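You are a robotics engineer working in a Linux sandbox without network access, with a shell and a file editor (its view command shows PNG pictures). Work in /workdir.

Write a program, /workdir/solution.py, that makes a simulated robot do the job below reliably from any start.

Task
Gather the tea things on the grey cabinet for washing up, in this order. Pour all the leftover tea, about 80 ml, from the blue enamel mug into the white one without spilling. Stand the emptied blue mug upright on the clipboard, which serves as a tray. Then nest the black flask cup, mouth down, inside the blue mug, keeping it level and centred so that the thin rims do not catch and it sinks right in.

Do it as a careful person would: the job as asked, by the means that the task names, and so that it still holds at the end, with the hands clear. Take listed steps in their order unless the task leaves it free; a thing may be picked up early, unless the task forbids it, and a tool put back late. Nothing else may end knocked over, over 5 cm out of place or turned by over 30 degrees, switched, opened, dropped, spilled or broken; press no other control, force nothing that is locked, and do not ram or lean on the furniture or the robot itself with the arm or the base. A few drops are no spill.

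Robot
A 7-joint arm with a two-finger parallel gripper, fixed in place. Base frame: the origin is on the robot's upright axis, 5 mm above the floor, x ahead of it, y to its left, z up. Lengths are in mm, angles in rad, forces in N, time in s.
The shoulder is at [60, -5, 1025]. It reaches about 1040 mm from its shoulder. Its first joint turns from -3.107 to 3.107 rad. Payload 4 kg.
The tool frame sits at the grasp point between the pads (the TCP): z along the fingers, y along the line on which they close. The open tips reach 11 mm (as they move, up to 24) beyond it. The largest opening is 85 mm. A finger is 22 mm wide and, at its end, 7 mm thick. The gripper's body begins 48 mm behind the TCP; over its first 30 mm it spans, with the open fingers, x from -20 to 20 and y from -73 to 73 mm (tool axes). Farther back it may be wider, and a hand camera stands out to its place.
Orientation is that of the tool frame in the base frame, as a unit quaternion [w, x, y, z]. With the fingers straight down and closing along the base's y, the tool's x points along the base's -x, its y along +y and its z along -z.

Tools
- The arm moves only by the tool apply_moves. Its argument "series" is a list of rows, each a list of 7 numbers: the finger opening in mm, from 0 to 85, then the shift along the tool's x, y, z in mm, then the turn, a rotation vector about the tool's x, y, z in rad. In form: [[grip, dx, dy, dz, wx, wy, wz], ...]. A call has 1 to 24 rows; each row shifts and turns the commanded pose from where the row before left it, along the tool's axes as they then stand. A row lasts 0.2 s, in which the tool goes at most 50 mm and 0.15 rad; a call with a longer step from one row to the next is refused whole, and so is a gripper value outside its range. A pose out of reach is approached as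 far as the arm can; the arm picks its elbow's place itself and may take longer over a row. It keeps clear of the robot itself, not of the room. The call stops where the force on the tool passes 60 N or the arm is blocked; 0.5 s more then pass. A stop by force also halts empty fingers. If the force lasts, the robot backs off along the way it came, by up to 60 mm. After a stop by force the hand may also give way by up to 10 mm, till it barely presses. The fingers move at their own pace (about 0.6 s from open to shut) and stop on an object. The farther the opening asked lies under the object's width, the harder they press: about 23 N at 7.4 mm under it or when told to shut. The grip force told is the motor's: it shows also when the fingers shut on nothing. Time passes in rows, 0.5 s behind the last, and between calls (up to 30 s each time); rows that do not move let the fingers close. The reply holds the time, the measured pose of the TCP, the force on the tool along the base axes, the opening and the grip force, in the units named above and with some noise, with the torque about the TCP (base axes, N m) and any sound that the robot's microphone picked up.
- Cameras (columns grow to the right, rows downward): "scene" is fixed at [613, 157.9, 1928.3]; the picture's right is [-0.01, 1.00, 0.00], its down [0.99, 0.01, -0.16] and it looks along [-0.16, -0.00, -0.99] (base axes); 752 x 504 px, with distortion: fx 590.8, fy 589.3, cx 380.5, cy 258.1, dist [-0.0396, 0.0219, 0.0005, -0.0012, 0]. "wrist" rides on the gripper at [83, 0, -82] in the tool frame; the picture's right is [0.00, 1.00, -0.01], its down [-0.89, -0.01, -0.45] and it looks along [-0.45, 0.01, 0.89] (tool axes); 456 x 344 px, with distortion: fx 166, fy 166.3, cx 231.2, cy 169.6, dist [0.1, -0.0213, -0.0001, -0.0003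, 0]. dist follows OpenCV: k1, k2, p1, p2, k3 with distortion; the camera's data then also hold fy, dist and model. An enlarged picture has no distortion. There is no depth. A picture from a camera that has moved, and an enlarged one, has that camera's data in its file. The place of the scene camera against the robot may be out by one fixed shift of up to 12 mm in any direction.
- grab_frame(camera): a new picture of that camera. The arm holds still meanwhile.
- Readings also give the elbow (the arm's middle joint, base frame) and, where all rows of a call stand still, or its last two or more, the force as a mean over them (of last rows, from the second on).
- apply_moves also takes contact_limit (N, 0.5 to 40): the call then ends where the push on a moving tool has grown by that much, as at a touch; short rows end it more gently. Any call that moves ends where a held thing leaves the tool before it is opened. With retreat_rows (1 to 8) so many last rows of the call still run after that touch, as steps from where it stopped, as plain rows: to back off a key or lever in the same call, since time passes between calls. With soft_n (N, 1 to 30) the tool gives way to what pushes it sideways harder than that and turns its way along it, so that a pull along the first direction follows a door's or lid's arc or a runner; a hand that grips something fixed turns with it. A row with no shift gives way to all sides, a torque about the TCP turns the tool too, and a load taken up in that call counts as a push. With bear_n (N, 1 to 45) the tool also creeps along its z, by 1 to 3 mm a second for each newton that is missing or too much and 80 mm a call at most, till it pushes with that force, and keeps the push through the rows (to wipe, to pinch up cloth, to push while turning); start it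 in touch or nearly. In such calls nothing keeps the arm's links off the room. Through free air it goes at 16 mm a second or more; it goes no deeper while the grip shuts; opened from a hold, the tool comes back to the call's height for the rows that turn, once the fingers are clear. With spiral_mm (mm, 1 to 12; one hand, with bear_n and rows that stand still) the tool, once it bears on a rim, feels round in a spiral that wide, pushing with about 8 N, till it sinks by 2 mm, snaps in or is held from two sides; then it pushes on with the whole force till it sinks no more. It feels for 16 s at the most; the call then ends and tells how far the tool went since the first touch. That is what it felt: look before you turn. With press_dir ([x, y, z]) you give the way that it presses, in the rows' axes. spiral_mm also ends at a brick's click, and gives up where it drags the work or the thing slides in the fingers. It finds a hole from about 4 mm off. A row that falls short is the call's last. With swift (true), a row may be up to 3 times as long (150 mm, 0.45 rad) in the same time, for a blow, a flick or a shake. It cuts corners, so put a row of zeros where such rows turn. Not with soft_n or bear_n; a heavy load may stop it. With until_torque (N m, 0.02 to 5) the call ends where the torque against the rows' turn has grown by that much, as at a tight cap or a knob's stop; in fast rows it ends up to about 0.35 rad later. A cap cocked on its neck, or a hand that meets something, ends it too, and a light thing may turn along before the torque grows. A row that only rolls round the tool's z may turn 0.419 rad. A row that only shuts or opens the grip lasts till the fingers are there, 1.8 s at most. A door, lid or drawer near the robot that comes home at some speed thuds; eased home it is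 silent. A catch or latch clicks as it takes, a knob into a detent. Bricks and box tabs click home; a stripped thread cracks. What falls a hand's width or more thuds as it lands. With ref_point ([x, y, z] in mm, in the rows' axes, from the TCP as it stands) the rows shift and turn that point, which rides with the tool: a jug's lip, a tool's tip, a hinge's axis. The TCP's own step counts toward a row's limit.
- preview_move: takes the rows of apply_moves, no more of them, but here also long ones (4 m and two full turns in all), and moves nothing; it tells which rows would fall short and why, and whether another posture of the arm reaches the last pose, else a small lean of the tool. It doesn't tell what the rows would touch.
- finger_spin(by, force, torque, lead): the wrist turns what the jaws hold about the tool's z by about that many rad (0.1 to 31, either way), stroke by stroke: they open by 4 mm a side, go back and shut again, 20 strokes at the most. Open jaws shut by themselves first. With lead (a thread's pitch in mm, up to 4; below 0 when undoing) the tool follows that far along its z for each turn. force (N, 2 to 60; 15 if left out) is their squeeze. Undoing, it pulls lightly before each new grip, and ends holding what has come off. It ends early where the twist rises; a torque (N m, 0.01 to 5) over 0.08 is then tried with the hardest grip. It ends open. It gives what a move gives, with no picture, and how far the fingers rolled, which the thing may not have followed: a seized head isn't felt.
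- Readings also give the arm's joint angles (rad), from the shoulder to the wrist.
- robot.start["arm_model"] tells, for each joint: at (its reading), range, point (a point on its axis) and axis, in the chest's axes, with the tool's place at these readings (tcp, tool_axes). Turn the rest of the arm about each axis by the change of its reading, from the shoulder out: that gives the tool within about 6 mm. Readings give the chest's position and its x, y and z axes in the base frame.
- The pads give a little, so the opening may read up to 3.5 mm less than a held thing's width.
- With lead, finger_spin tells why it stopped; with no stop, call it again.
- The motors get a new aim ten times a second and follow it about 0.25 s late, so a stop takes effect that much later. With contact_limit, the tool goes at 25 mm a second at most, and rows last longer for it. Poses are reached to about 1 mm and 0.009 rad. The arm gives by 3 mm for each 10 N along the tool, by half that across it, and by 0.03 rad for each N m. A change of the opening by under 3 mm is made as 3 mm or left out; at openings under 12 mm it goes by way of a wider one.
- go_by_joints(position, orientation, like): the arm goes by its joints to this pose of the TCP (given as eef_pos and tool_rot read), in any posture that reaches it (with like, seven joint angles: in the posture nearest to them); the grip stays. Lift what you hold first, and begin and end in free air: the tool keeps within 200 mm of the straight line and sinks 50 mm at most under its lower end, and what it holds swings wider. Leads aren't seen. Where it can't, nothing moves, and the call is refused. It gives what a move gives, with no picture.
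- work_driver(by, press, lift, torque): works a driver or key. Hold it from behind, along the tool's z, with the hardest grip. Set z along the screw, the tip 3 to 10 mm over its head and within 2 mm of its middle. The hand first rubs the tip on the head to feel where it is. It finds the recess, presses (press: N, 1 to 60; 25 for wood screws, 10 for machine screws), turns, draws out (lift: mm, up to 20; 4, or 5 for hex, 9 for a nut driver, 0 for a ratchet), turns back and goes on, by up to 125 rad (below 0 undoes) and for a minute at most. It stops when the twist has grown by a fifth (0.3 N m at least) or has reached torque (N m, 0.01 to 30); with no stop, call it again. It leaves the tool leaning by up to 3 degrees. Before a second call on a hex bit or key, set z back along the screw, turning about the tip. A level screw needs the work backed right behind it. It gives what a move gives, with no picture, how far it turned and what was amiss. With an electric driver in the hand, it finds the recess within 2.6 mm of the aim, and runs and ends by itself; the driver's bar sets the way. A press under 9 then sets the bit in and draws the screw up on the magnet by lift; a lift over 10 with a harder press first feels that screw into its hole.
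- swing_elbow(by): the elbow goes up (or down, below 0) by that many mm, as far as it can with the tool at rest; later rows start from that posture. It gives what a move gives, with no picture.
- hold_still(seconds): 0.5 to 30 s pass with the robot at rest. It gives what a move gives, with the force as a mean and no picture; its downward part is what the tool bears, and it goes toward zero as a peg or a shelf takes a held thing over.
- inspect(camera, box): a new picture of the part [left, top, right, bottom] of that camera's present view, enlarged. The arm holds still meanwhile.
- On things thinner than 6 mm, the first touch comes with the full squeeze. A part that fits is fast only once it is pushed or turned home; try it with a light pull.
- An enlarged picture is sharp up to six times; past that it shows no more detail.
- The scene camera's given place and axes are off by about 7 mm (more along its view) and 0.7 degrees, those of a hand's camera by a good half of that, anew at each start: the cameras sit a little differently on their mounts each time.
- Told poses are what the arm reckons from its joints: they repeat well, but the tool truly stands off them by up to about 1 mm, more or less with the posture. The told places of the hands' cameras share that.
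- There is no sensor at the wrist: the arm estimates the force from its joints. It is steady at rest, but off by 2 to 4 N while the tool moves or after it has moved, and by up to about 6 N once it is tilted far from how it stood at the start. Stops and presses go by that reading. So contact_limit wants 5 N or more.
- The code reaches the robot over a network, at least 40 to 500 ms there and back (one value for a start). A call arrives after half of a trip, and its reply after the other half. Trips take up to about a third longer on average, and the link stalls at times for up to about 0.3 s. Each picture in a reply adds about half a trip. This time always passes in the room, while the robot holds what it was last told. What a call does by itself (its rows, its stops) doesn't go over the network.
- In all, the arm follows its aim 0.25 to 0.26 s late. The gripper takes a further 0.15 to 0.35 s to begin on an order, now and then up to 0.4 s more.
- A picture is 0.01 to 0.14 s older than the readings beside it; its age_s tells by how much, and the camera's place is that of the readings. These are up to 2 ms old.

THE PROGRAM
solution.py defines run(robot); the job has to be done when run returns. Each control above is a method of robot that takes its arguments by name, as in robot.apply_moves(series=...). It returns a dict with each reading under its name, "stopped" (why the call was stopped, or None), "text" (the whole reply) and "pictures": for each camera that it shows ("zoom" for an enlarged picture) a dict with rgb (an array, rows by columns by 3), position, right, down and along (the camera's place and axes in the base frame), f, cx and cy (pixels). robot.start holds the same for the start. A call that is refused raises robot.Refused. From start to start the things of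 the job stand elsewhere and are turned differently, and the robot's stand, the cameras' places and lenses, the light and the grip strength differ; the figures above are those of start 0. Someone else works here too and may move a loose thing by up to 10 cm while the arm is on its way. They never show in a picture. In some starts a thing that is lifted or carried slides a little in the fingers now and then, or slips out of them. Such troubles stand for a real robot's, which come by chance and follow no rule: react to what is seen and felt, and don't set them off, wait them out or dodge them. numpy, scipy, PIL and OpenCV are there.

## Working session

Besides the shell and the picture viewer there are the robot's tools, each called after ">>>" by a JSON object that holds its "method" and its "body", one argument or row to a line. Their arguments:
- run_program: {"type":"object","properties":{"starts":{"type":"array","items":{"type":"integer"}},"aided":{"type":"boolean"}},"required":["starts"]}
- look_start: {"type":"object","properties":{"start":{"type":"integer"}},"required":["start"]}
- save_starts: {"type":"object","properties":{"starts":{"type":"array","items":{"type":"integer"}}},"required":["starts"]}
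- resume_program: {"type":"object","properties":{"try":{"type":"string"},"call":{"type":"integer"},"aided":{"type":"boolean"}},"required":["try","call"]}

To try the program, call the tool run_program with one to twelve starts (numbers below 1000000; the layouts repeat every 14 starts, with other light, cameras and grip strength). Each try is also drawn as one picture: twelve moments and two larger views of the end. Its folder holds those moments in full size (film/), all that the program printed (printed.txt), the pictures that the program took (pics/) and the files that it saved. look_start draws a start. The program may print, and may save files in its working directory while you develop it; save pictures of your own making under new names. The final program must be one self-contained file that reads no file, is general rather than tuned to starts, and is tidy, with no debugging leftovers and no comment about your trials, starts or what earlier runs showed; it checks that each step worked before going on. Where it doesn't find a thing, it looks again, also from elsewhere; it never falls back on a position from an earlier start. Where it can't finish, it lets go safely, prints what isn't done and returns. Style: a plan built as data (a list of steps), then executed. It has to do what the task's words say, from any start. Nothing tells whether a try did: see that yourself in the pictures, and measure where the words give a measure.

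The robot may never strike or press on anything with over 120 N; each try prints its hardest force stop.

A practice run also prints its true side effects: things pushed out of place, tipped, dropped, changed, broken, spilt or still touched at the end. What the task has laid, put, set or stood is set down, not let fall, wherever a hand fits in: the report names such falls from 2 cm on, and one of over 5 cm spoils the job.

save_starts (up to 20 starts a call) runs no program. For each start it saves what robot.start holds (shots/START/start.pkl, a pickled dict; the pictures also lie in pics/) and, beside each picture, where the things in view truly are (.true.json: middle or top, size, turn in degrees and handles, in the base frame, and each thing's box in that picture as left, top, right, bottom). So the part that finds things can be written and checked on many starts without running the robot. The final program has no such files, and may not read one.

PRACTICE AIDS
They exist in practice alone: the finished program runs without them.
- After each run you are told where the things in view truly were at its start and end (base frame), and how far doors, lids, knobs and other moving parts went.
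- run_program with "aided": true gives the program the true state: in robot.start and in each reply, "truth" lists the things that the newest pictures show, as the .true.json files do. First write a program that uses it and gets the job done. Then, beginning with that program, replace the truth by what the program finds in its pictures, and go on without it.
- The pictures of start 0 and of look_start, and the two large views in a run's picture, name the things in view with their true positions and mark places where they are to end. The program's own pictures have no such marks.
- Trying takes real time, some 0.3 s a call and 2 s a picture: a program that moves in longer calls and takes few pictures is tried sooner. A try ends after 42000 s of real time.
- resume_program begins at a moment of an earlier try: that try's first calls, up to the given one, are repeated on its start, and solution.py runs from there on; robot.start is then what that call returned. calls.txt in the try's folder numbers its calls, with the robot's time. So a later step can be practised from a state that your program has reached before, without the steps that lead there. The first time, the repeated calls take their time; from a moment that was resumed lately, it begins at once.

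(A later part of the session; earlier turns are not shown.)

View /workdir/tmp/sheet0.png

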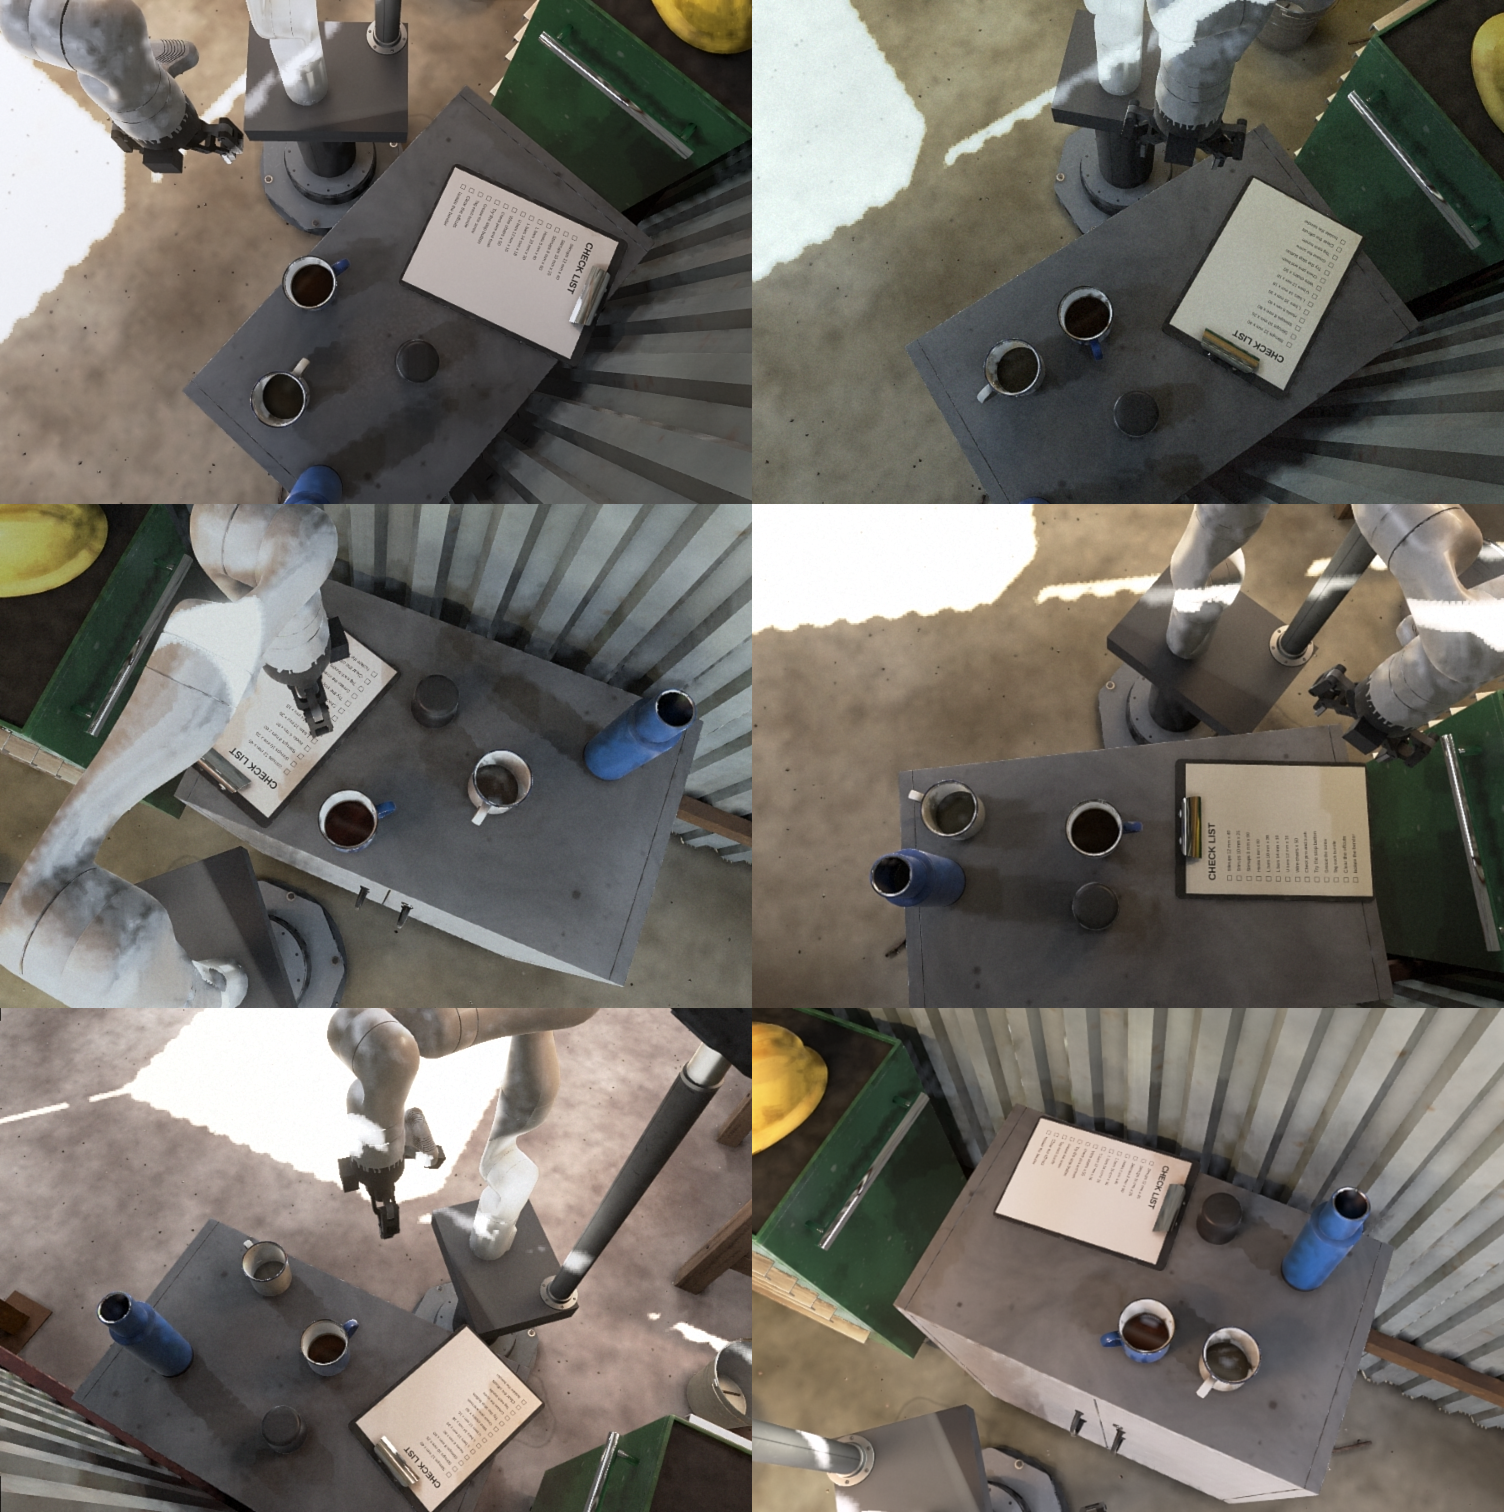

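View /workdir/tmp/sheet1.png

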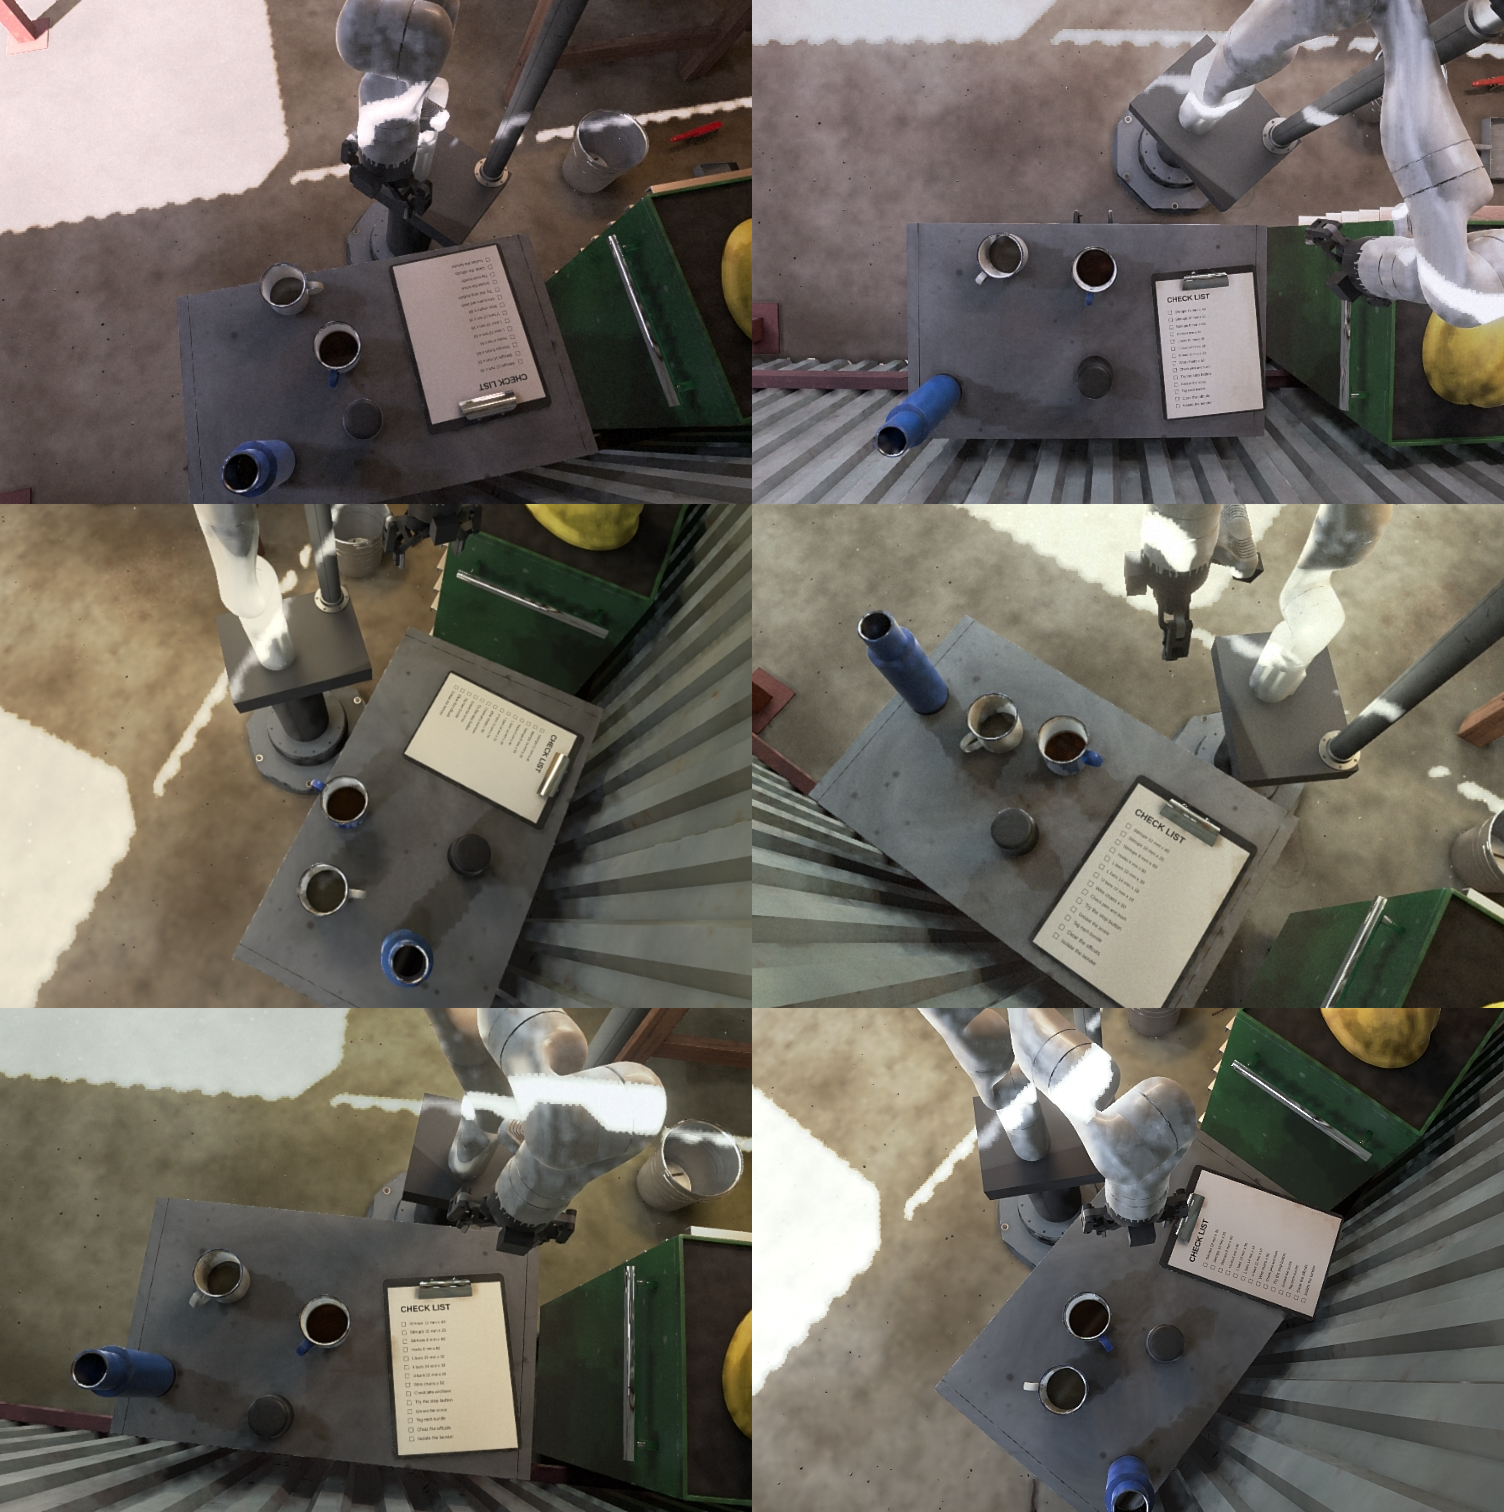

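View /workdir/tmp/sheet2.png

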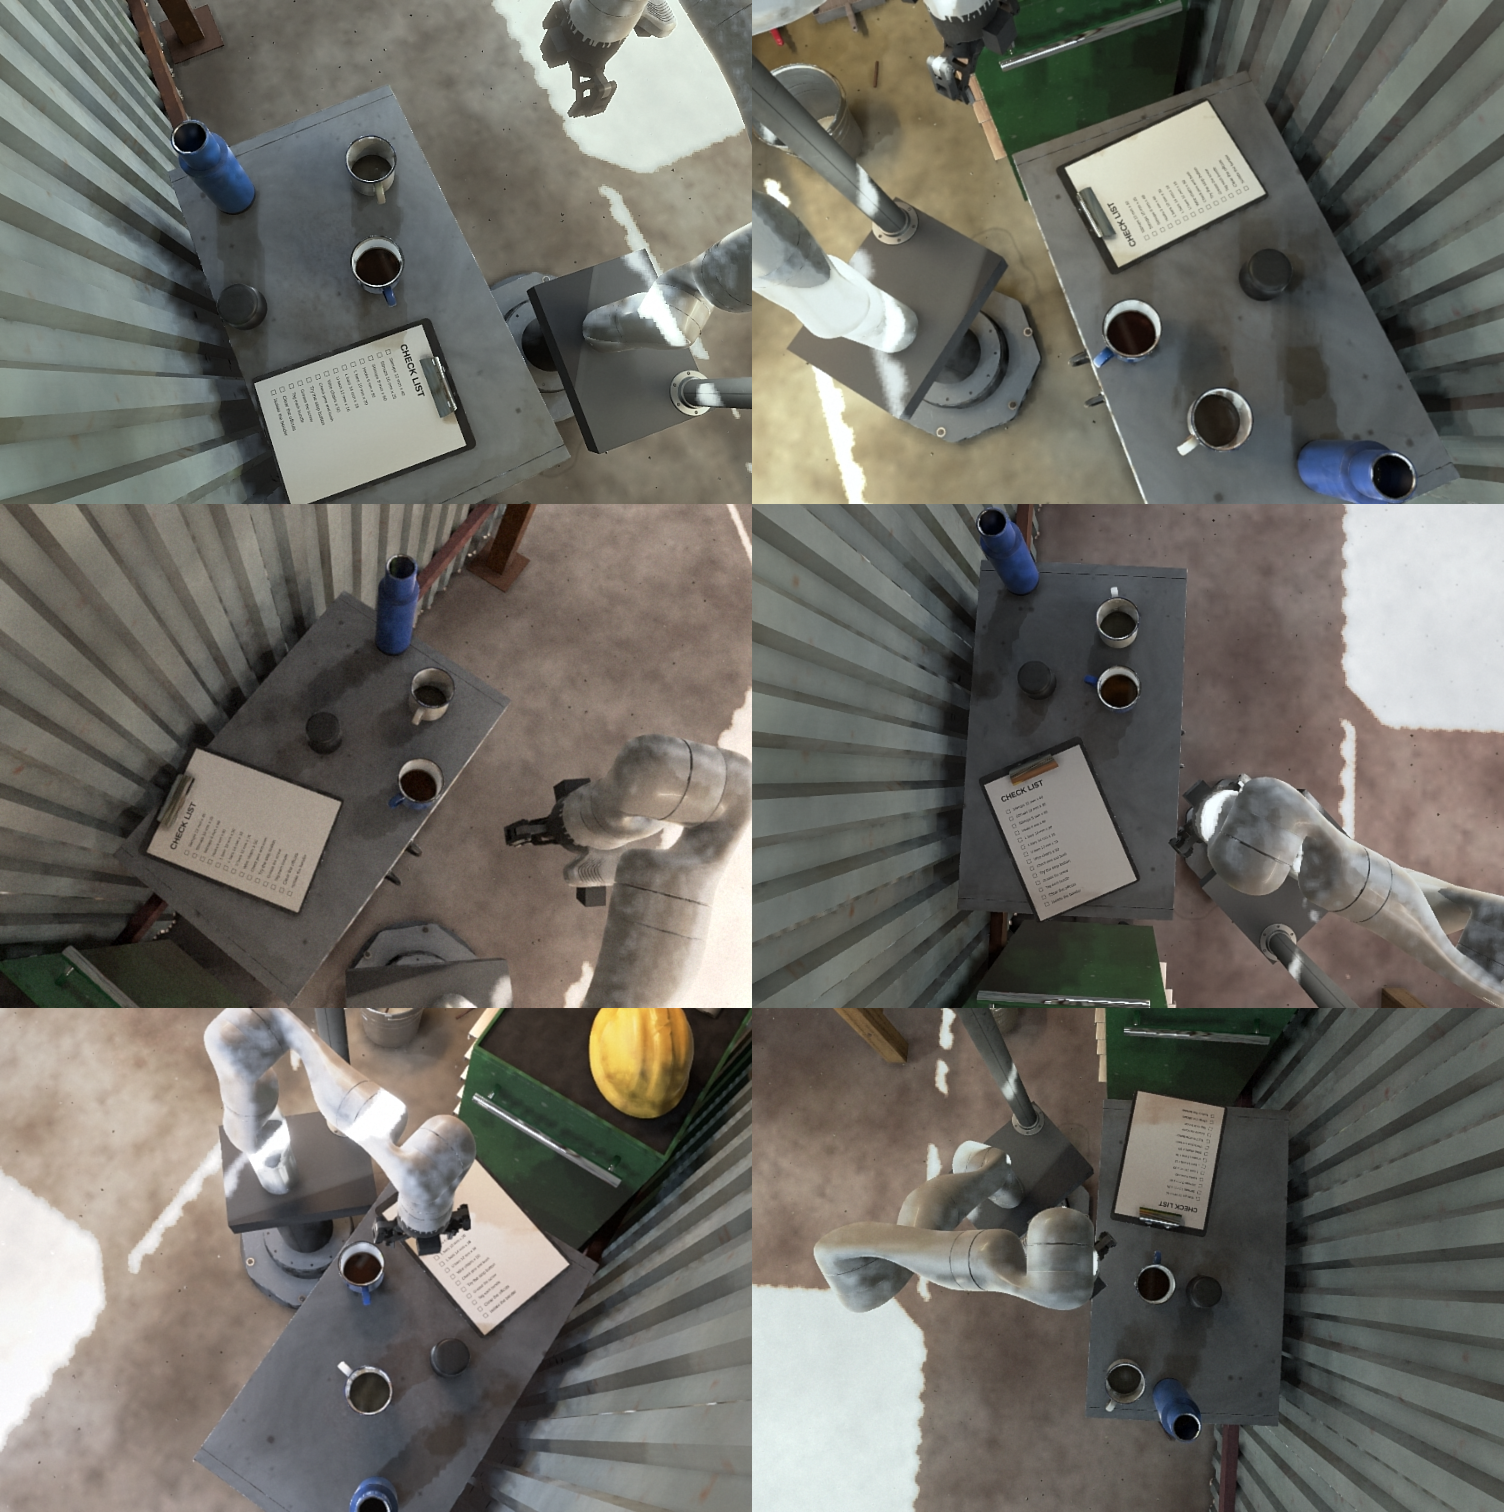

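```bash
cd /workdir && python3 -c "
import json,pickle
for i in range(20):
    t=json.load(open(f'shots/{i}/pics/000_scene.true.json'))
    s=pickle.load(open(f'shots/{i}/start.pkl','rb'))
    p=s['pictures']['scene']
    print(i,s['eef_pos'],s['tool_rot'],s['chest position'],s['joint angles'],p['position'],p['along'],p['f'],p['rgb'].shape, s['pictures']['wrist']['f'])
    for o in t['things']: print('   ',{k:v for k,v in o.items() if k!='box'})
"
```

```text
0 [365.9, -87.7, 1186.6] [0.0, -0.001, 1.0, -0.001] [-0.1, 0.1, 1024.7] [0.024, 0.01, 0.312, 1.398, -0.002, 1.733, -2.852] [ 613.   157.9 1928.3] [-0.1584 -0.0012 -0.9874] 590.8 (504, 752, 3) 166.0
    {'name': 'enamel mug', 'centre': [502.0, 57.0, 935.0], 'size': [118.0, 86.0, 80.0], 'yaw': 122.0, 'tilt': 0, 'foot_top_z': [895.0, 975.0], 'handles': [[472.0, 106.0, 946.0]]}
    {'name': 'enamel mug', 'centre': [683.0, 9.0, 935.0], 'size': [118.0, 86.0, 80.0], 'yaw': 147.0, 'tilt': 0, 'foot_top_z': [895.0, 975.0], 'handles': [[635.0, 40.0, 946.0]]}
    {'name': 'clipboard', 'centre': [462.0, 396.0, 905.0], 'size': [246.0, 345.0, 19.0], 'yaw': -25.0, 'tilt': 0, 'foot_top_z': [895.0, 915.0]}
    {'name': 'flask cup', 'centre': [635.0, 223.0, 928.0], 'size': [74.0, 72.0, 66.0], 'yaw': -171.0, 'tilt': 0, 'foot_top_z': [895.0, 962.0]}
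1 [431.4, 159.1, 1213.1] [0.002, 0.0, 1.0, 0.001] [-0.1, 0.1, 1024.7] [0.084, 0.279, -0.494, 1.025, 0.138, 1.864, 2.62] [ 757.8  166.7 1945.3] [-0.2413 -0.0487 -0.9692] 620.4 (504, 752, 3) 170.8
    {'name': 'enamel mug', 'centre': [632.0, 68.0, 941.0], 'size': [118.0, 86.0, 80.0], 'yaw': 29.0, 'tilt': 0, 'foot_top_z': [901.0, 981.0], 'handles': [[681.0, 96.0, 952.0]]}
    {'name': 'enamel mug', 'centre': [734.0, -40.0, 941.0], 'size': [118.0, 86.0, 80.0], 'yaw': -36.0, 'tilt': 0, 'foot_top_z': [901.0, 981.0], 'handles': [[780.0, -73.0, 952.0]]}
    {'name': 'clipboard', 'centre': [494.0, 346.0, 910.0], 'size': [234.0, 328.0, 18.0], 'yaw': -109.0, 'tilt': 0, 'foot_top_z': [901.0, 919.0]}
    {'name': 'flask cup', 'centre': [751.0, 170.0, 934.0], 'size': [74.0, 72.0, 66.0], 'yaw': 125.0, 'tilt': 0, 'foot_top_z': [901.0, 967.0]}
2 [357.8, 288.7, 1190.1] [0.0, 0.0, 1.0, 0.0] [-0.1, 0.1, 1024.9] [0.777, 0.26, 0.017, 1.093, -0.005, 1.791, 2.379] [ 339.9   10.2 1890.2] [ 0.0885  0.2467 -0.965 ] 650.0 (504, 752, 3) 195.0
    {'name': 'enamel mug', 'centre': [372.0, 158.0, 939.0], 'size': [118.0, 86.0, 80.0], 'yaw': 0.0, 'tilt': 0, 'foot_top_z': [899.0, 979.0], 'handles': [[429.0, 158.0, 950.0]]}
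    {'name': 'enamel mug', 'centre': [579.0, 128.0, 939.0], 'size': [118.0, 86.0, 80.0], 'yaw': -142.0, 'tilt': 0, 'foot_top_z': [899.0, 979.0], 'handles': [[534.0, 93.0, 950.0]]}
    {'name': 'clipboard', 'centre': [317.0, 389.0, 909.0], 'size': [244.0, 343.0, 19.0], 'yaw': 120.0, 'tilt': 0, 'foot_top_z': [899.0, 919.0]}
    {'name': 'flask cup', 'centre': [552.0, 297.0, 933.0], 'size': [74.0, 72.0, 66.0], 'yaw': 144.0, 'tilt': 0, 'foot_top_z': [899.0, 966.0]}
3 [216.9, 308.2, 1200.7] [0.0, 0.0, 1.0, 0.001] [-0.2, 0.0, 1024.7] [1.122, 0.089, 0.031, 1.269, -0.003, 1.782, 2.049] [ 561.6  219.2 1975.3] [-0.1642 -0.1343 -0.9773] 656.5 (504, 752, 3) 168.4
    {'name': 'enamel mug', 'centre': [485.0, 129.0, 949.0], 'size': [118.0, 86.0, 80.0], 'yaw': 132.0, 'tilt': 0, 'foot_top_z': [909.0, 989.0], 'handles': [[446.0, 171.0, 960.0]]}
    {'name': 'enamel mug', 'centre': [616.0, -85.0, 949.0], 'size': [118.0, 86.0, 80.0], 'yaw': -72.0, 'tilt': 0, 'foot_top_z': [909.0, 989.0], 'handles': [[634.0, -139.0, 960.0]]}
    {'name': 'clipboard', 'centre': [306.0, 339.0, 918.0], 'size': [229.0, 321.0, 18.0], 'yaw': -142.0, 'tilt': 0, 'foot_top_z': [909.0, 927.0]}
    {'name': 'flask cup', 'centre': [583.0, 193.0, 942.0], 'size': [74.0, 72.0, 66.0], 'yaw': 146.0, 'tilt': 0, 'foot_top_z': [909.0, 976.0]}
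4 [358.3, 115.0, 1188.1] [0.0, 0.0, 1.0, 0.0] [0.2, 0.0, 1024.9] [0.36, 0.023, -0.003, 1.381, 0.0, 1.738, 2.777] [ 460.   565.7 1889.5] [-0.1219 -0.4314 -0.8939] 534.5 (504, 752, 3) 199.1
    {'name': 'enamel mug', 'centre': [481.0, 222.0, 937.0], 'size': [118.0, 86.0, 80.0], 'yaw': -155.0, 'tilt': 0, 'foot_top_z': [897.0, 977.0], 'handles': [[430.0, 198.0, 948.0]]}
    {'name': 'enamel mug', 'centre': [580.0, 23.0, 937.0], 'size': [118.0, 86.0, 80.0], 'yaw': -64.0, 'tilt': 0, 'foot_top_z': [897.0, 977.0], 'handles': [[605.0, -28.0, 948.0]]}
    {'name': 'clipboard', 'centre': [310.0, 397.0, 906.0], 'size': [216.0, 304.0, 17.0], 'yaw': -64.0, 'tilt': 0, 'foot_top_z': [897.0, 914.0]}
    {'name': 'flask cup', 'centre': [599.0, 349.0, 930.0], 'size': [74.0, 72.0, 66.0], 'yaw': 123.0, 'tilt': 0, 'foot_top_z': [897.0, 963.0]}
5 [363.5, -96.3, 1182.5] [0.0, 0.0, 1.0, 0.0] [-0.1, -0.0, 1024.9] [-0.131, 0.012, 0.185, 1.41, -0.002, 1.719, -2.827] [ 388.1  -33.9 1877. ] [ 0.0978  0.3624 -0.9269] 627.1 (504, 752, 3) 197.1
    {'name': 'enamel mug', 'centre': [481.0, 211.0, 931.0], 'size': [118.0, 86.0, 80.0], 'yaw': 180.0, 'tilt': 0, 'foot_top_z': [891.0, 971.0], 'handles': [[424.0, 211.0, 942.0]]}
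    {'name': 'enamel mug', 'centre': [594.0, 125.0, 931.0], 'size': [118.0, 86.0, 80.0], 'yaw': -146.0, 'tilt': 0, 'foot_top_z': [891.0, 971.0], 'handles': [[547.0, 93.0, 942.0]]}
    {'name': 'clipboard', 'centre': [491.0, 501.0, 900.0], 'size': [230.0, 322.0, 18.0], 'yaw': -125.0, 'tilt': 0, 'foot_top_z': [891.0, 910.0]}
    {'name': 'flask cup', 'centre': [675.0, 375.0, 924.0], 'size': [74.0, 72.0, 66.0], 'yaw': 106.0, 'tilt': 0, 'foot_top_z': [891.0, 958.0]}
6 [357.8, 117.1, 1190.4] [0.0, 0.0, 1.0, 0.0] [-0.0, -0.0, 1024.7] [0.382, 0.023, 0.012, 1.374, 0.0, 1.744, 2.772] [ 638.8  318.7 1850.1] [-0.2607 -0.2011 -0.9443] 482.4 (504, 752, 3) 192.1
    {'name': 'enamel mug', 'centre': [573.0, 178.0, 939.0], 'size': [118.0, 86.0, 80.0], 'yaw': 31.0, 'tilt': 0, 'foot_top_z': [899.0, 979.0], 'handles': [[622.0, 207.0, 950.0]]}
    {'name': 'enamel mug', 'centre': [525.0, 29.0, 939.0], 'size': [118.0, 86.0, 80.0], 'yaw': 130.0, 'tilt': 0, 'foot_top_z': [899.0, 979.0], 'handles': [[488.0, 73.0, 950.0]]}
    {'name': 'clipboard', 'centre': [376.0, 347.0, 909.0], 'size': [243.0, 341.0, 19.0], 'yaw': -40.0, 'tilt': 0, 'foot_top_z': [899.0, 918.0]}
    {'name': 'flask cup', 'centre': [632.0, 285.0, 932.0], 'size': [74.0, 72.0, 66.0], 'yaw': -178.0, 'tilt': 0, 'foot_top_z': [899.0, 965.0]}
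7 [187.0, 326.6, 1184.0] [0.0, 0.001, 1.0, -0.001] [-0.0, 0.1, 1024.8] [1.215, 0.096, 0.019, 1.316, -0.002, 1.731, 1.946] [ 412.9   80.6 1912.1] [-0.0169  0.0339 -0.9993] 491.6 (504, 752, 3) 167.6
    {'name': 'enamel mug', 'centre': [488.0, 110.0, 934.0], 'size': [118.0, 86.0, 80.0], 'yaw': 37.0, 'tilt': 0, 'foot_top_z': [894.0, 974.0], 'handles': [[533.0, 144.0, 945.0]]}
    {'name': 'enamel mug', 'centre': [605.0, -38.0, 934.0], 'size': [118.0, 86.0, 80.0], 'yaw': 6.0, 'tilt': 0, 'foot_top_z': [894.0, 974.0], 'handles': [[662.0, -33.0, 945.0]]}
    {'name': 'clipboard', 'centre': [405.0, 378.0, 902.0], 'size': [222.0, 312.0, 18.0], 'yaw': 143.0, 'tilt': 0, 'foot_top_z': [894.0, 911.0]}
    {'name': 'flask cup', 'centre': [625.0, 263.0, 927.0], 'size': [74.0, 72.0, 66.0], 'yaw': 155.0, 'tilt': 0, 'foot_top_z': [894.0, 960.0]}
8 [229.2, 299.0, 1214.9] [0.001, 0.001, 1.0, 0.001] [-0.2, -0.1, 1024.8] [1.124, 0.091, 0.084, 1.222, -0.009, 1.829, 2.098] [ 723.8   73.7 1866.1] [-0.3041  0.0828 -0.949 ] 516.9 (504, 752, 3) 186.7
    {'name': 'enamel mug', 'centre': [504.0, 61.0, 936.0], 'size': [118.0, 86.0, 80.0], 'yaw': -137.0, 'tilt': 0, 'foot_top_z': [896.0, 976.0], 'handles': [[462.0, 23.0, 947.0]]}
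    {'name': 'enamel mug', 'centre': [663.0, 10.0, 936.0], 'size': [118.0, 86.0, 80.0], 'yaw': 67.0, 'tilt': 0, 'foot_top_z': [896.0, 976.0], 'handles': [[685.0, 63.0, 947.0]]}
    {'name': 'clipboard', 'centre': [475.0, 387.0, 905.0], 'size': [221.0, 310.0, 17.0], 'yaw': -45.0, 'tilt': 0, 'foot_top_z': [896.0, 914.0]}
    {'name': 'flask cup', 'centre': [667.0, 265.0, 929.0], 'size': [74.0, 72.0, 66.0], 'yaw': 161.0, 'tilt': 0, 'foot_top_z': [896.0, 963.0]}
9 [352.5, 131.1, 1245.2] [0.0, -0.001, 1.0, 0.0] [-0.1, 0.1, 1024.8] [0.208, 0.07, -0.236, 1.145, 0.017, 1.929, 2.705] [ 443.2  505.1 1862.9] [-0.0349 -0.3416 -0.9392] 552.1 (504, 752, 3) 196.2
    {'name': 'enamel mug', 'centre': [497.0, 184.0, 938.0], 'size': [118.0, 86.0, 80.0], 'yaw': 147.0, 'tilt': 0, 'foot_top_z': [898.0, 978.0], 'handles': [[449.0, 215.0, 948.0]]}
    {'name': 'enamel mug', 'centre': [639.0, 132.0, 938.0], 'size': [118.0, 86.0, 80.0], 'yaw': 38.0, 'tilt': 0, 'foot_top_z': [898.0, 978.0], 'handles': [[684.0, 166.0, 948.0]]}
    {'name': 'clipboard', 'centre': [395.0, 433.0, 907.0], 'size': [244.0, 342.0, 19.0], 'yaw': 141.0, 'tilt': 0, 'foot_top_z': [898.0, 917.0]}
    {'name': 'flask cup', 'centre': [604.0, 315.0, 931.0], 'size': [74.0, 72.0, 66.0], 'yaw': 137.0, 'tilt': 0, 'foot_top_z': [898.0, 964.0]}
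10 [376.3, 9.3, 1225.6] [0.0, 0.0, 1.0, 0.0] [-0.0, -0.1, 1024.9] [1.943, -0.384, 1.302, 1.272, 0.398, 1.946, 2.634] [ 622.5 -121.6 1918.7] [-0.2312 -0.0544 -0.9714] 562.1 (504, 752, 3) 186.4
    {'name': 'enamel mug', 'centre': [523.0, -217.0, 930.0], 'size': [118.0, 86.0, 80.0], 'yaw': -27.0, 'tilt': 0, 'foot_top_z': [890.0, 970.0], 'handles': [[573.0, -243.0, 941.0]]}
    {'name': 'enamel mug', 'centre': [482.0, -420.0, 930.0], 'size': [118.0, 86.0, 80.0], 'yaw': -30.0, 'tilt': 0, 'foot_top_z': [890.0, 970.0], 'handles': [[531.0, -448.0, 941.0]]}
    {'name': 'clipboard', 'centre': [527.0, 22.0, 899.0], 'size': [229.0, 322.0, 18.0], 'yaw': 106.0, 'tilt': 0, 'foot_top_z': [890.0, 908.0]}
    {'name': 'flask cup', 'centre': [687.0, -269.0, 923.0], 'size': [74.0, 72.0, 66.0], 'yaw': 99.0, 'tilt': 0, 'foot_top_z': [890.0, 956.0]}
11 [425.7, 174.0, 1189.6] [0.0, 0.001, 1.0, 0.0] [-0.0, 0.0, 1024.8] [0.12, 0.267, -0.475, 1.117, 0.124, 1.784, 2.587] [ 632.6  130.5 1940.4] [-0.2084  0.0387 -0.9773] 542.0 (504, 752, 3) 212.6
    {'name': 'enamel mug', 'centre': [536.0, 82.0, 938.0], 'size': [118.0, 86.0, 80.0], 'yaw': 25.0, 'tilt': 0, 'foot_top_z': [898.0, 978.0], 'handles': [[588.0, 107.0, 949.0]]}
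    {'name': 'enamel mug', 'centre': [641.0, -1.0, 938.0], 'size': [118.0, 86.0, 80.0], 'yaw': -104.0, 'tilt': 0, 'foot_top_z': [898.0, 978.0], 'handles': [[627.0, -56.0, 949.0]]}
    {'name': 'clipboard', 'centre': [419.0, 426.0, 908.0], 'size': [232.0, 326.0, 18.0], 'yaw': 150.0, 'tilt': 0, 'foot_top_z': [898.0, 917.0]}
    {'name': 'flask cup', 'centre': [593.0, 210.0, 931.0], 'size': [74.0, 72.0, 66.0], 'yaw': 92.0, 'tilt': 0, 'foot_top_z': [898.0, 965.0]}
    {'name': 'vacuum flask', 'centre': [821.0, 102.0, 1025.0], 'size': [76.0, 76.0, 253.0], 'yaw': -163.0, 'tilt': 0, 'foot_top_z': [898.0, 1151.0]}
12 [149.3, -345.4, 1182.2] [0.0, 0.0, 1.0, -0.001] [0.1, 0.0, 1024.9] [-0.941, 0.105, 0.447, 1.319, -0.045, 1.726, -1.765] [ 517.9  -33.7 1891.3] [-0.0804 -0.2355 -0.9686] 570.8 (504, 752, 3) 181.3
    {'name': 'enamel mug', 'centre': [459.0, -214.0, 931.0], 'size': [118.0, 86.0, 80.0], 'yaw': 92.0, 'tilt': 0, 'foot_top_z': [891.0, 971.0], 'handles': [[457.0, -157.0, 942.0]]}
    {'name': 'enamel mug', 'centre': [415.0, -389.0, 931.0], 'size': [118.0, 86.0, 80.0], 'yaw': 87.0, 'tilt': 0, 'foot_top_z': [891.0, 971.0], 'handles': [[418.0, -332.0, 942.0]]}
    {'name': 'clipboard', 'centre': [560.0, -6.0, 900.0], 'size': [230.0, 323.0, 18.0], 'yaw': 91.0, 'tilt': 0, 'foot_top_z': [891.0, 909.0]}
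    {'name': 'flask cup', 'centre': [698.0, -237.0, 924.0], 'size': [74.0, 72.0, 66.0], 'yaw': 155.0, 'tilt': 0, 'foot_top_z': [891.0, 957.0]}
13 [150.2, 345.6, 1194.8] [0.0, 0.0, 1.0, 0.0] [0.1, -0.1, 1025.0] [1.326, 0.115, 0.019, 1.258, -0.002, 1.766, 1.833] [ 518.1   39.  1875.7] [-0.1408  0.2413 -0.9602] 616.9 (504, 752, 3) 164.7
    {'name': 'enamel mug', 'centre': [456.0, 166.0, 944.0], 'size': [118.0, 86.0, 80.0], 'yaw': -107.0, 'tilt': 0, 'foot_top_z': [904.0, 984.0], 'handles': [[439.0, 112.0, 954.0]]}
    {'name': 'enamel mug', 'centre': [628.0, 117.0, 944.0], 'size': [118.0, 86.0, 80.0], 'yaw': -113.0, 'tilt': 0, 'foot_top_z': [904.0, 984.0], 'handles': [[606.0, 65.0, 954.0]]}
    {'name': 'clipboard', 'centre': [377.0, 436.0, 912.0], 'size': [216.0, 303.0, 17.0], 'yaw': 147.0, 'tilt': 0, 'foot_top_z': [904.0, 921.0]}
    {'name': 'flask cup', 'centre': [599.0, 368.0, 937.0], 'size': [74.0, 72.0, 66.0], 'yaw': -159.0, 'tilt': 0, 'foot_top_z': [904.0, 970.0]}
14 [363.9, -96.5, 1186.3] [0.001, 0.0, 1.0, 0.0] [-0.1, 0.0, 1024.7] [-0.01, 0.012, 0.311, 1.398, -0.005, 1.731, -2.822] [ 281.5  171.6 1906. ] [ 0.2639 -0.0199 -0.9643] 518.5 (504, 752, 3) 168.5
    {'name': 'enamel mug', 'centre': [502.0, 57.0, 935.0], 'size': [118.0, 86.0, 80.0], 'yaw': 122.0, 'tilt': 0, 'foot_top_z': [895.0, 975.0], 'handles': [[472.0, 106.0, 946.0]]}
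    {'name': 'enamel mug', 'centre': [683.0, 10.0, 935.0], 'size': [118.0, 86.0, 80.0], 'yaw': 147.0, 'tilt': 0, 'foot_top_z': [895.0, 975.0], 'handles': [[635.0, 40.0, 946.0]]}
    {'name': 'clipboard', 'centre': [462.0, 397.0, 905.0], 'size': [246.0, 345.0, 19.0], 'yaw': -25.0, 'tilt': 0, 'foot_top_z': [895.0, 915.0]}
    {'name': 'flask cup', 'centre': [635.0, 223.0, 928.0], 'size': [74.0, 72.0, 66.0], 'yaw': -171.0, 'tilt': 0, 'foot_top_z': [895.0, 962.0]}
15 [358.6, 114.3, 1191.7] [0.0, 0.0, 1.0, 0.0] [-0.1, -0.0, 1024.8] [0.372, 0.024, 0.01, 1.368, 0.0, 1.749, 2.78] [ 488.5  173.  1968.4] [ 0.0469 -0.0443 -0.9979] 511.3 (504, 752, 3) 202.4
    {'name': 'enamel mug', 'centre': [632.0, 68.0, 941.0], 'size': [118.0, 86.0, 80.0], 'yaw': 29.0, 'tilt': 0, 'foot_top_z': [901.0, 981.0], 'handles': [[681.0, 96.0, 952.0]]}
    {'name': 'enamel mug', 'centre': [734.0, -40.0, 941.0], 'size': [118.0, 86.0, 80.0], 'yaw': -36.0, 'tilt': 0, 'foot_top_z': [901.0, 981.0], 'handles': [[780.0, -73.0, 952.0]]}
    {'name': 'clipboard', 'centre': [494.0, 346.0, 910.0], 'size': [234.0, 328.0, 18.0], 'yaw': -109.0, 'tilt': 0, 'foot_top_z': [901.0, 919.0]}
    {'name': 'flask cup', 'centre': [751.0, 170.0, 934.0], 'size': [74.0, 72.0, 66.0], 'yaw': 125.0, 'tilt': 0, 'foot_top_z': [901.0, 967.0]}
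16 [381.1, 258.2, 1190.3] [0.0, -0.002, 1.0, 0.0] [0.0, 0.1, 1024.8] [0.653, 0.253, -0.03, 1.101, 0.007, 1.785, 2.464] [ 667.   158.3 2225.7] [-0.2476  0.0422 -0.9679] 676.4 (504, 752, 3) 182.6
    {'name': 'enamel mug', 'centre': [372.0, 158.0, 939.0], 'size': [118.0, 86.0, 80.0], 'yaw': 0.0, 'tilt': 0, 'foot_top_z': [899.0, 979.0], 'handles': [[429.0, 158.0, 950.0]]}
    {'name': 'enamel mug', 'centre': [579.0, 128.0, 939.0], 'size': [118.0, 86.0, 80.0], 'yaw': -142.0, 'tilt': 0, 'foot_top_z': [899.0, 979.0], 'handles': [[534.0, 93.0, 950.0]]}
    {'name': 'clipboard', 'centre': [317.0, 389.0, 909.0], 'size': [244.0, 343.0, 19.0], 'yaw': 120.0, 'tilt': 0, 'foot_top_z': [899.0, 919.0]}
    {'name': 'flask cup', 'centre': [552.0, 297.0, 933.0], 'size': [74.0, 72.0, 66.0], 'yaw': 144.0, 'tilt': 0, 'foot_top_z': [899.0, 966.0]}
17 [375.5, 23.7, 1200.5] [0.0, 0.0, 1.0, 0.0] [0.0, -0.0, 1024.7] [2.131, -0.6, 1.096, 1.368, 0.586, 2.002, 2.295] [ 437.4   57.4 1990.4] [-0.0492  0.0441 -0.9978] 470.2 (504, 752, 3) 169.5
    {'name': 'enamel mug', 'centre': [485.0, 129.0, 949.0], 'size': [118.0, 86.0, 80.0], 'yaw': 132.0, 'tilt': 0, 'foot_top_z': [909.0, 989.0], 'handles': [[446.0, 171.0, 960.0]]}
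    {'name': 'enamel mug', 'centre': [616.0, -85.0, 949.0], 'size': [118.0, 86.0, 80.0], 'yaw': -72.0, 'tilt': 0, 'foot_top_z': [909.0, 989.0], 'handles': [[634.0, -139.0, 960.0]]}
    {'name': 'clipboard', 'centre': [306.0, 339.0, 918.0], 'size': [229.0, 321.0, 18.0], 'yaw': -142.0, 'tilt': 0, 'foot_top_z': [909.0, 927.0]}
    {'name': 'flask cup', 'centre': [583.0, 193.0, 942.0], 'size': [74.0, 72.0, 66.0], 'yaw': 146.0, 'tilt': 0, 'foot_top_z': [909.0, 976.0]}
    {'name': 'vacuum flask', 'centre': [710.0, -20.0, 1036.0], 'size': [76.0, 76.0, 253.0], 'yaw': 48.0, 'tilt': 0, 'foot_top_z': [909.0, 1162.0]}
18 [244.0, 285.7, 1188.3] [0.0, 0.001, 1.0, 0.0] [0.1, 0.0, 1024.7] [1.101, 0.068, 0.12, 1.332, -0.009, 1.742, 2.155] [ 362.3  -98.1 1893.2] [ 0.0081  0.3294 -0.9442] 652.4 (504, 752, 3) 211.8
    {'name': 'enamel mug', 'centre': [481.0, 222.0, 937.0], 'size': [118.0, 86.0, 80.0], 'yaw': -155.0, 'tilt': 0, 'foot_top_z': [897.0, 977.0], 'handles': [[430.0, 198.0, 948.0]]}
    {'name': 'enamel mug', 'centre': [580.0, 23.0, 937.0], 'size': [118.0, 86.0, 80.0], 'yaw': -64.0, 'tilt': 0, 'foot_top_z': [897.0, 977.0], 'handles': [[605.0, -28.0, 948.0]]}
    {'name': 'clipboard', 'centre': [310.0, 397.0, 906.0], 'size': [216.0, 304.0, 17.0], 'yaw': -64.0, 'tilt': 0, 'foot_top_z': [897.0, 914.0]}
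    {'name': 'flask cup', 'centre': [599.0, 349.0, 930.0], 'size': [74.0, 72.0, 66.0], 'yaw': 123.0, 'tilt': 0, 'foot_top_z': [897.0, 963.0]}
19 [119.1, 357.1, 1182.4] [0.0, 0.001, 1.0, 0.0] [0.2, -0.0, 1024.7] [1.422, 0.122, 0.023, 1.29, -0.003, 1.73, 1.74] [ 642.   252.6 1879.5] [-2.670e-01 -4.000e-04 -9.637e-01] 494.5 (504, 752, 3) 169.7
    {'name': 'enamel mug', 'centre': [481.0, 211.0, 931.0], 'size': [118.0, 86.0, 80.0], 'yaw': 180.0, 'tilt': 0, 'foot_top_z': [891.0, 971.0], 'handles': [[424.0, 211.0, 942.0]]}
    {'name': 'enamel mug', 'centre': [594.0, 125.0, 931.0], 'size': [118.0, 86.0, 80.0], 'yaw': -146.0, 'tilt': 0, 'foot_top_z': [891.0, 971.0], 'handles': [[547.0, 93.0, 942.0]]}
    {'name': 'clipboard', 'centre': [491.0, 501.0, 900.0], 'size': [230.0, 322.0, 18.0], 'yaw': -125.0, 'tilt': 0, 'foot_top_z': [891.0, 910.0]}
    {'name': 'flask cup', 'centre': [675.0, 375.0, 924.0], 'size': [74.0, 72.0, 66.0], 'yaw': 106.0, 'tilt': 0, 'foot_top_z': [891.0, 958.0]}
```

```bash
mkdir -p /workdir/dev && cd /workdir && cat > dev/base.py <<'EOF'
import numpy as np, pickle, time
from scipy.spatial.transform import Rotation as Rot
def unit(v):
    v=np.asarray(v,float); return v/np.linalg.norm(v)
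def quat2R(q): return Rot.from_quat([q[1],q[2],q[3],q[0]]).as_matrix()
def R2quat(R):
    x,y,z,w=Rot.from_matrix(R).as_quat(); return [float(w),float(x),float(y),float(z)]
def rot(axis,a): return Rot.from_rotvec(unit(axis)*a).as_matrix()
def hdir(a): return np.array([np.cos(a),np.sin(a),0.])
Z=np.array([0,0,1.])
def tool_R(az,lean=0.):
    """tool x toward azimuth az when vertical; lean>0 turns the fingers toward az"""
    x=hdir(az); z=-Z
    z2=z*np.cos(lean)+x*np.sin(lean); x2=x*np.cos(lean)+Z*np.sin(lean)
    return np.column_stack([x2,np.cross(z2,x2),z2])
class Arm:
    def __init__(s,robot):
        s.r=robot; s.last=robot.start; s.grip=85.; s.sync()
    def sync(s):
        s.p=np.array(s.last['eef_pos'],float); s.R=quat2R(s.last['tool_rot'])
    def rows(s,poses,step=45,turn=0.14):
        rows=[]; p,R=s.p,s.R
        for P,Q in poses:
            w=Rot.from_matrix(R.T@Q).as_rotvec()
            n=max(1,int(np.ceil(max(np.linalg.norm(P-p)/step,np.linalg.norm(w)/turn))))
            d=(P-p)/n; dR=Rot.from_rotvec(w/n).as_matrix()
            for i in range(n):
                rows.append([float(s.grip),*map(float,R.T@d),*map(float,w/n)]); R=R@dR
            p=np.array(P,float)
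        return rows
    def path(s,poses,step=45,turn=0.14,**kw):
        s.sync()
        rows=s.rows(poses,step,turn)
        for i in range(0,len(rows),24):
            s.last=s.r.apply_moves(series=rows[i:i+24],**kw)
            if s.last['stopped']: print('STOP',s.last['stopped']); break
        s.sync()
        return s.last
    def go(s,P,Q=None,**kw): return s.path([(np.array(P,float),s.R if Q is None else Q)],**kw)
    def setgrip(s,g):
        s.grip=g; s.last=s.r.apply_moves(series=[[float(g),0,0,0,0,0,0]]); return s.last
    def show(s,tag=''):
        l=s.last; print(tag,{k:l[k] for k in ['time_s','eef_pos','tool_rot','wrist_force','moment','width','gripper_force','joint angles','elbow']})
CAM=np.array([83,0,-82.]); CAMDIR=unit([-0.45,0,0.89])
def view_pose(target,az,depress,dist):
    """camera looks toward azimuth az (camera above the fingers), depress below horizontal"""
    R=tool_R(az,np.pi/2-depress+np.arcsin(0.451))
    return np.array(target)-R@CAMDIR*dist-R@CAM,R
import cv2
def project(c,P):
    P=np.atleast_2d(P)-c['position']; z=P@c['along']; x=P@c['right']/z; y=P@c['down']/z
    k=c.get('dist')
    if k is not None:
        r=x*x+y*y; g=1+k[0]*r+k[1]*r*r+k[4]*r**3
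        x,y=x*g+2*k[2]*x*y+k[3]*(r+2*x*x),y*g+k[2]*(r+2*y*y)+2*k[3]*x*y
    return np.column_stack([c['cx']+c['f']*x,c['cy']+c.get('fy',c['f'])*y])
EOF
cat > dev/e1.py <<'EOF'
def run(robot):
    a=Arm(robot); T=robot.start['truth']; print(T)
    things=T['things'] if isinstance(T,dict) else T
    out={}
    def zoom(cam,c,P,rad,name):
        u=project(c,P)[0]; d=np.linalg.norm(P-c['position']); h=c['f']*rad/d
        H,W=c['rgb'].shape[:2]
        box=[int(max(0,u[0]-h*W/H)),int(max(0,u[1]-h)),int(min(W,u[0]+h*W/H)),int(min(H,u[1]+h))]
        r=robot.inspect(camera=cam,box=box); z=r['pictures']['zoom']; out[name]=z
        print(name,box,list(r.keys()),list(r['pictures']),{k:(v if k!='rgb' else v.shape) for k,v in z.items()}); print(r['text'])
    for i,t in enumerate(things): zoom('scene',robot.start['pictures']['scene'],np.array(t['centre']),80,f's{i}')
    B=np.array(things[0]['centre'])-16*hdir(np.radians(things[0]['yaw']))
    C=np.array(things[3]['centre'])
    for name,P,az,dep,dist in [('btop',B,np.pi,np.pi/2,260),('ctop',C,np.pi,np.pi/2,260)]:
        p,R=view_pose(P,az,dep,dist); r=a.go(p,R); print(r['text'],list(r['pictures']),p)
        c=robot.grab_frame(camera='wrist')['pictures']['wrist']; out[name+'w']=c
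        zoom('wrist',c,P,80,name)
    # low side views, camera under the fingers
    for name,P,az,dist,dz in [('bside',B,np.radians(32),200,70),('cside',C,np.radians(10),200,70)]:
        R=tool_R(az+np.pi,-np.radians(35))
        cam=P-hdir(az)*dist+Z*(dz+40)
        p=cam-R@CAM
        a.go(p+Z*100,R); r=a.go(p,R); print(r['text'])
        c=robot.grab_frame(camera='wrist')['pictures']['wrist']; out[name+'w']=c
        zoom('wrist',c,P,70,name)
        a.go(p+Z*100,R)
    pickle.dump(out,open('out.pkl','wb'))
EOF
python3 - <<'EOF'
import sys; sys.path.insert(0,'/workdir/dev')
from base import *
B=np.array([510,43,935.]);az=np.radians(32)
R=tool_R(az+np.pi,-np.radians(35)); cam=B-hdir(az)*200+Z*110; print(cam-R@CAM,R@CAMDIR)
EOF
```

```text
[ 437.93532149   -2.03100896 1025.43637659] [ 0.7475414   0.46711571 -0.47221262]
```

```bash
cd /workdir && python3 - <<'EOF'
s=open('dev/e1.py').read()
s=s.replace("""    pickle.dump""","""    az=np.radians(75)
    R=tool_R(az+np.pi,-np.radians(55)); cam=B-hdir(az)*230+Z*25; p=cam-R@CAM
    a.go(p+Z*120,R); r=a.go(p,R); print(r['text'])
    c=robot.grab_frame(camera='wrist')['pictures']['wrist']; out['loww']=c
    zoom('wrist',c,B,70,'low')
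    zoom('wrist',c,np.array(things[1]['centre']),70,'low2')
    zoom('wrist',c,C,70,'low3')
    pickle.dump""")
open('dev/e1.py','w').write(s)
EOF
cat dev/base.py dev/e1.py > solution.py
```

```text
(no output)
```

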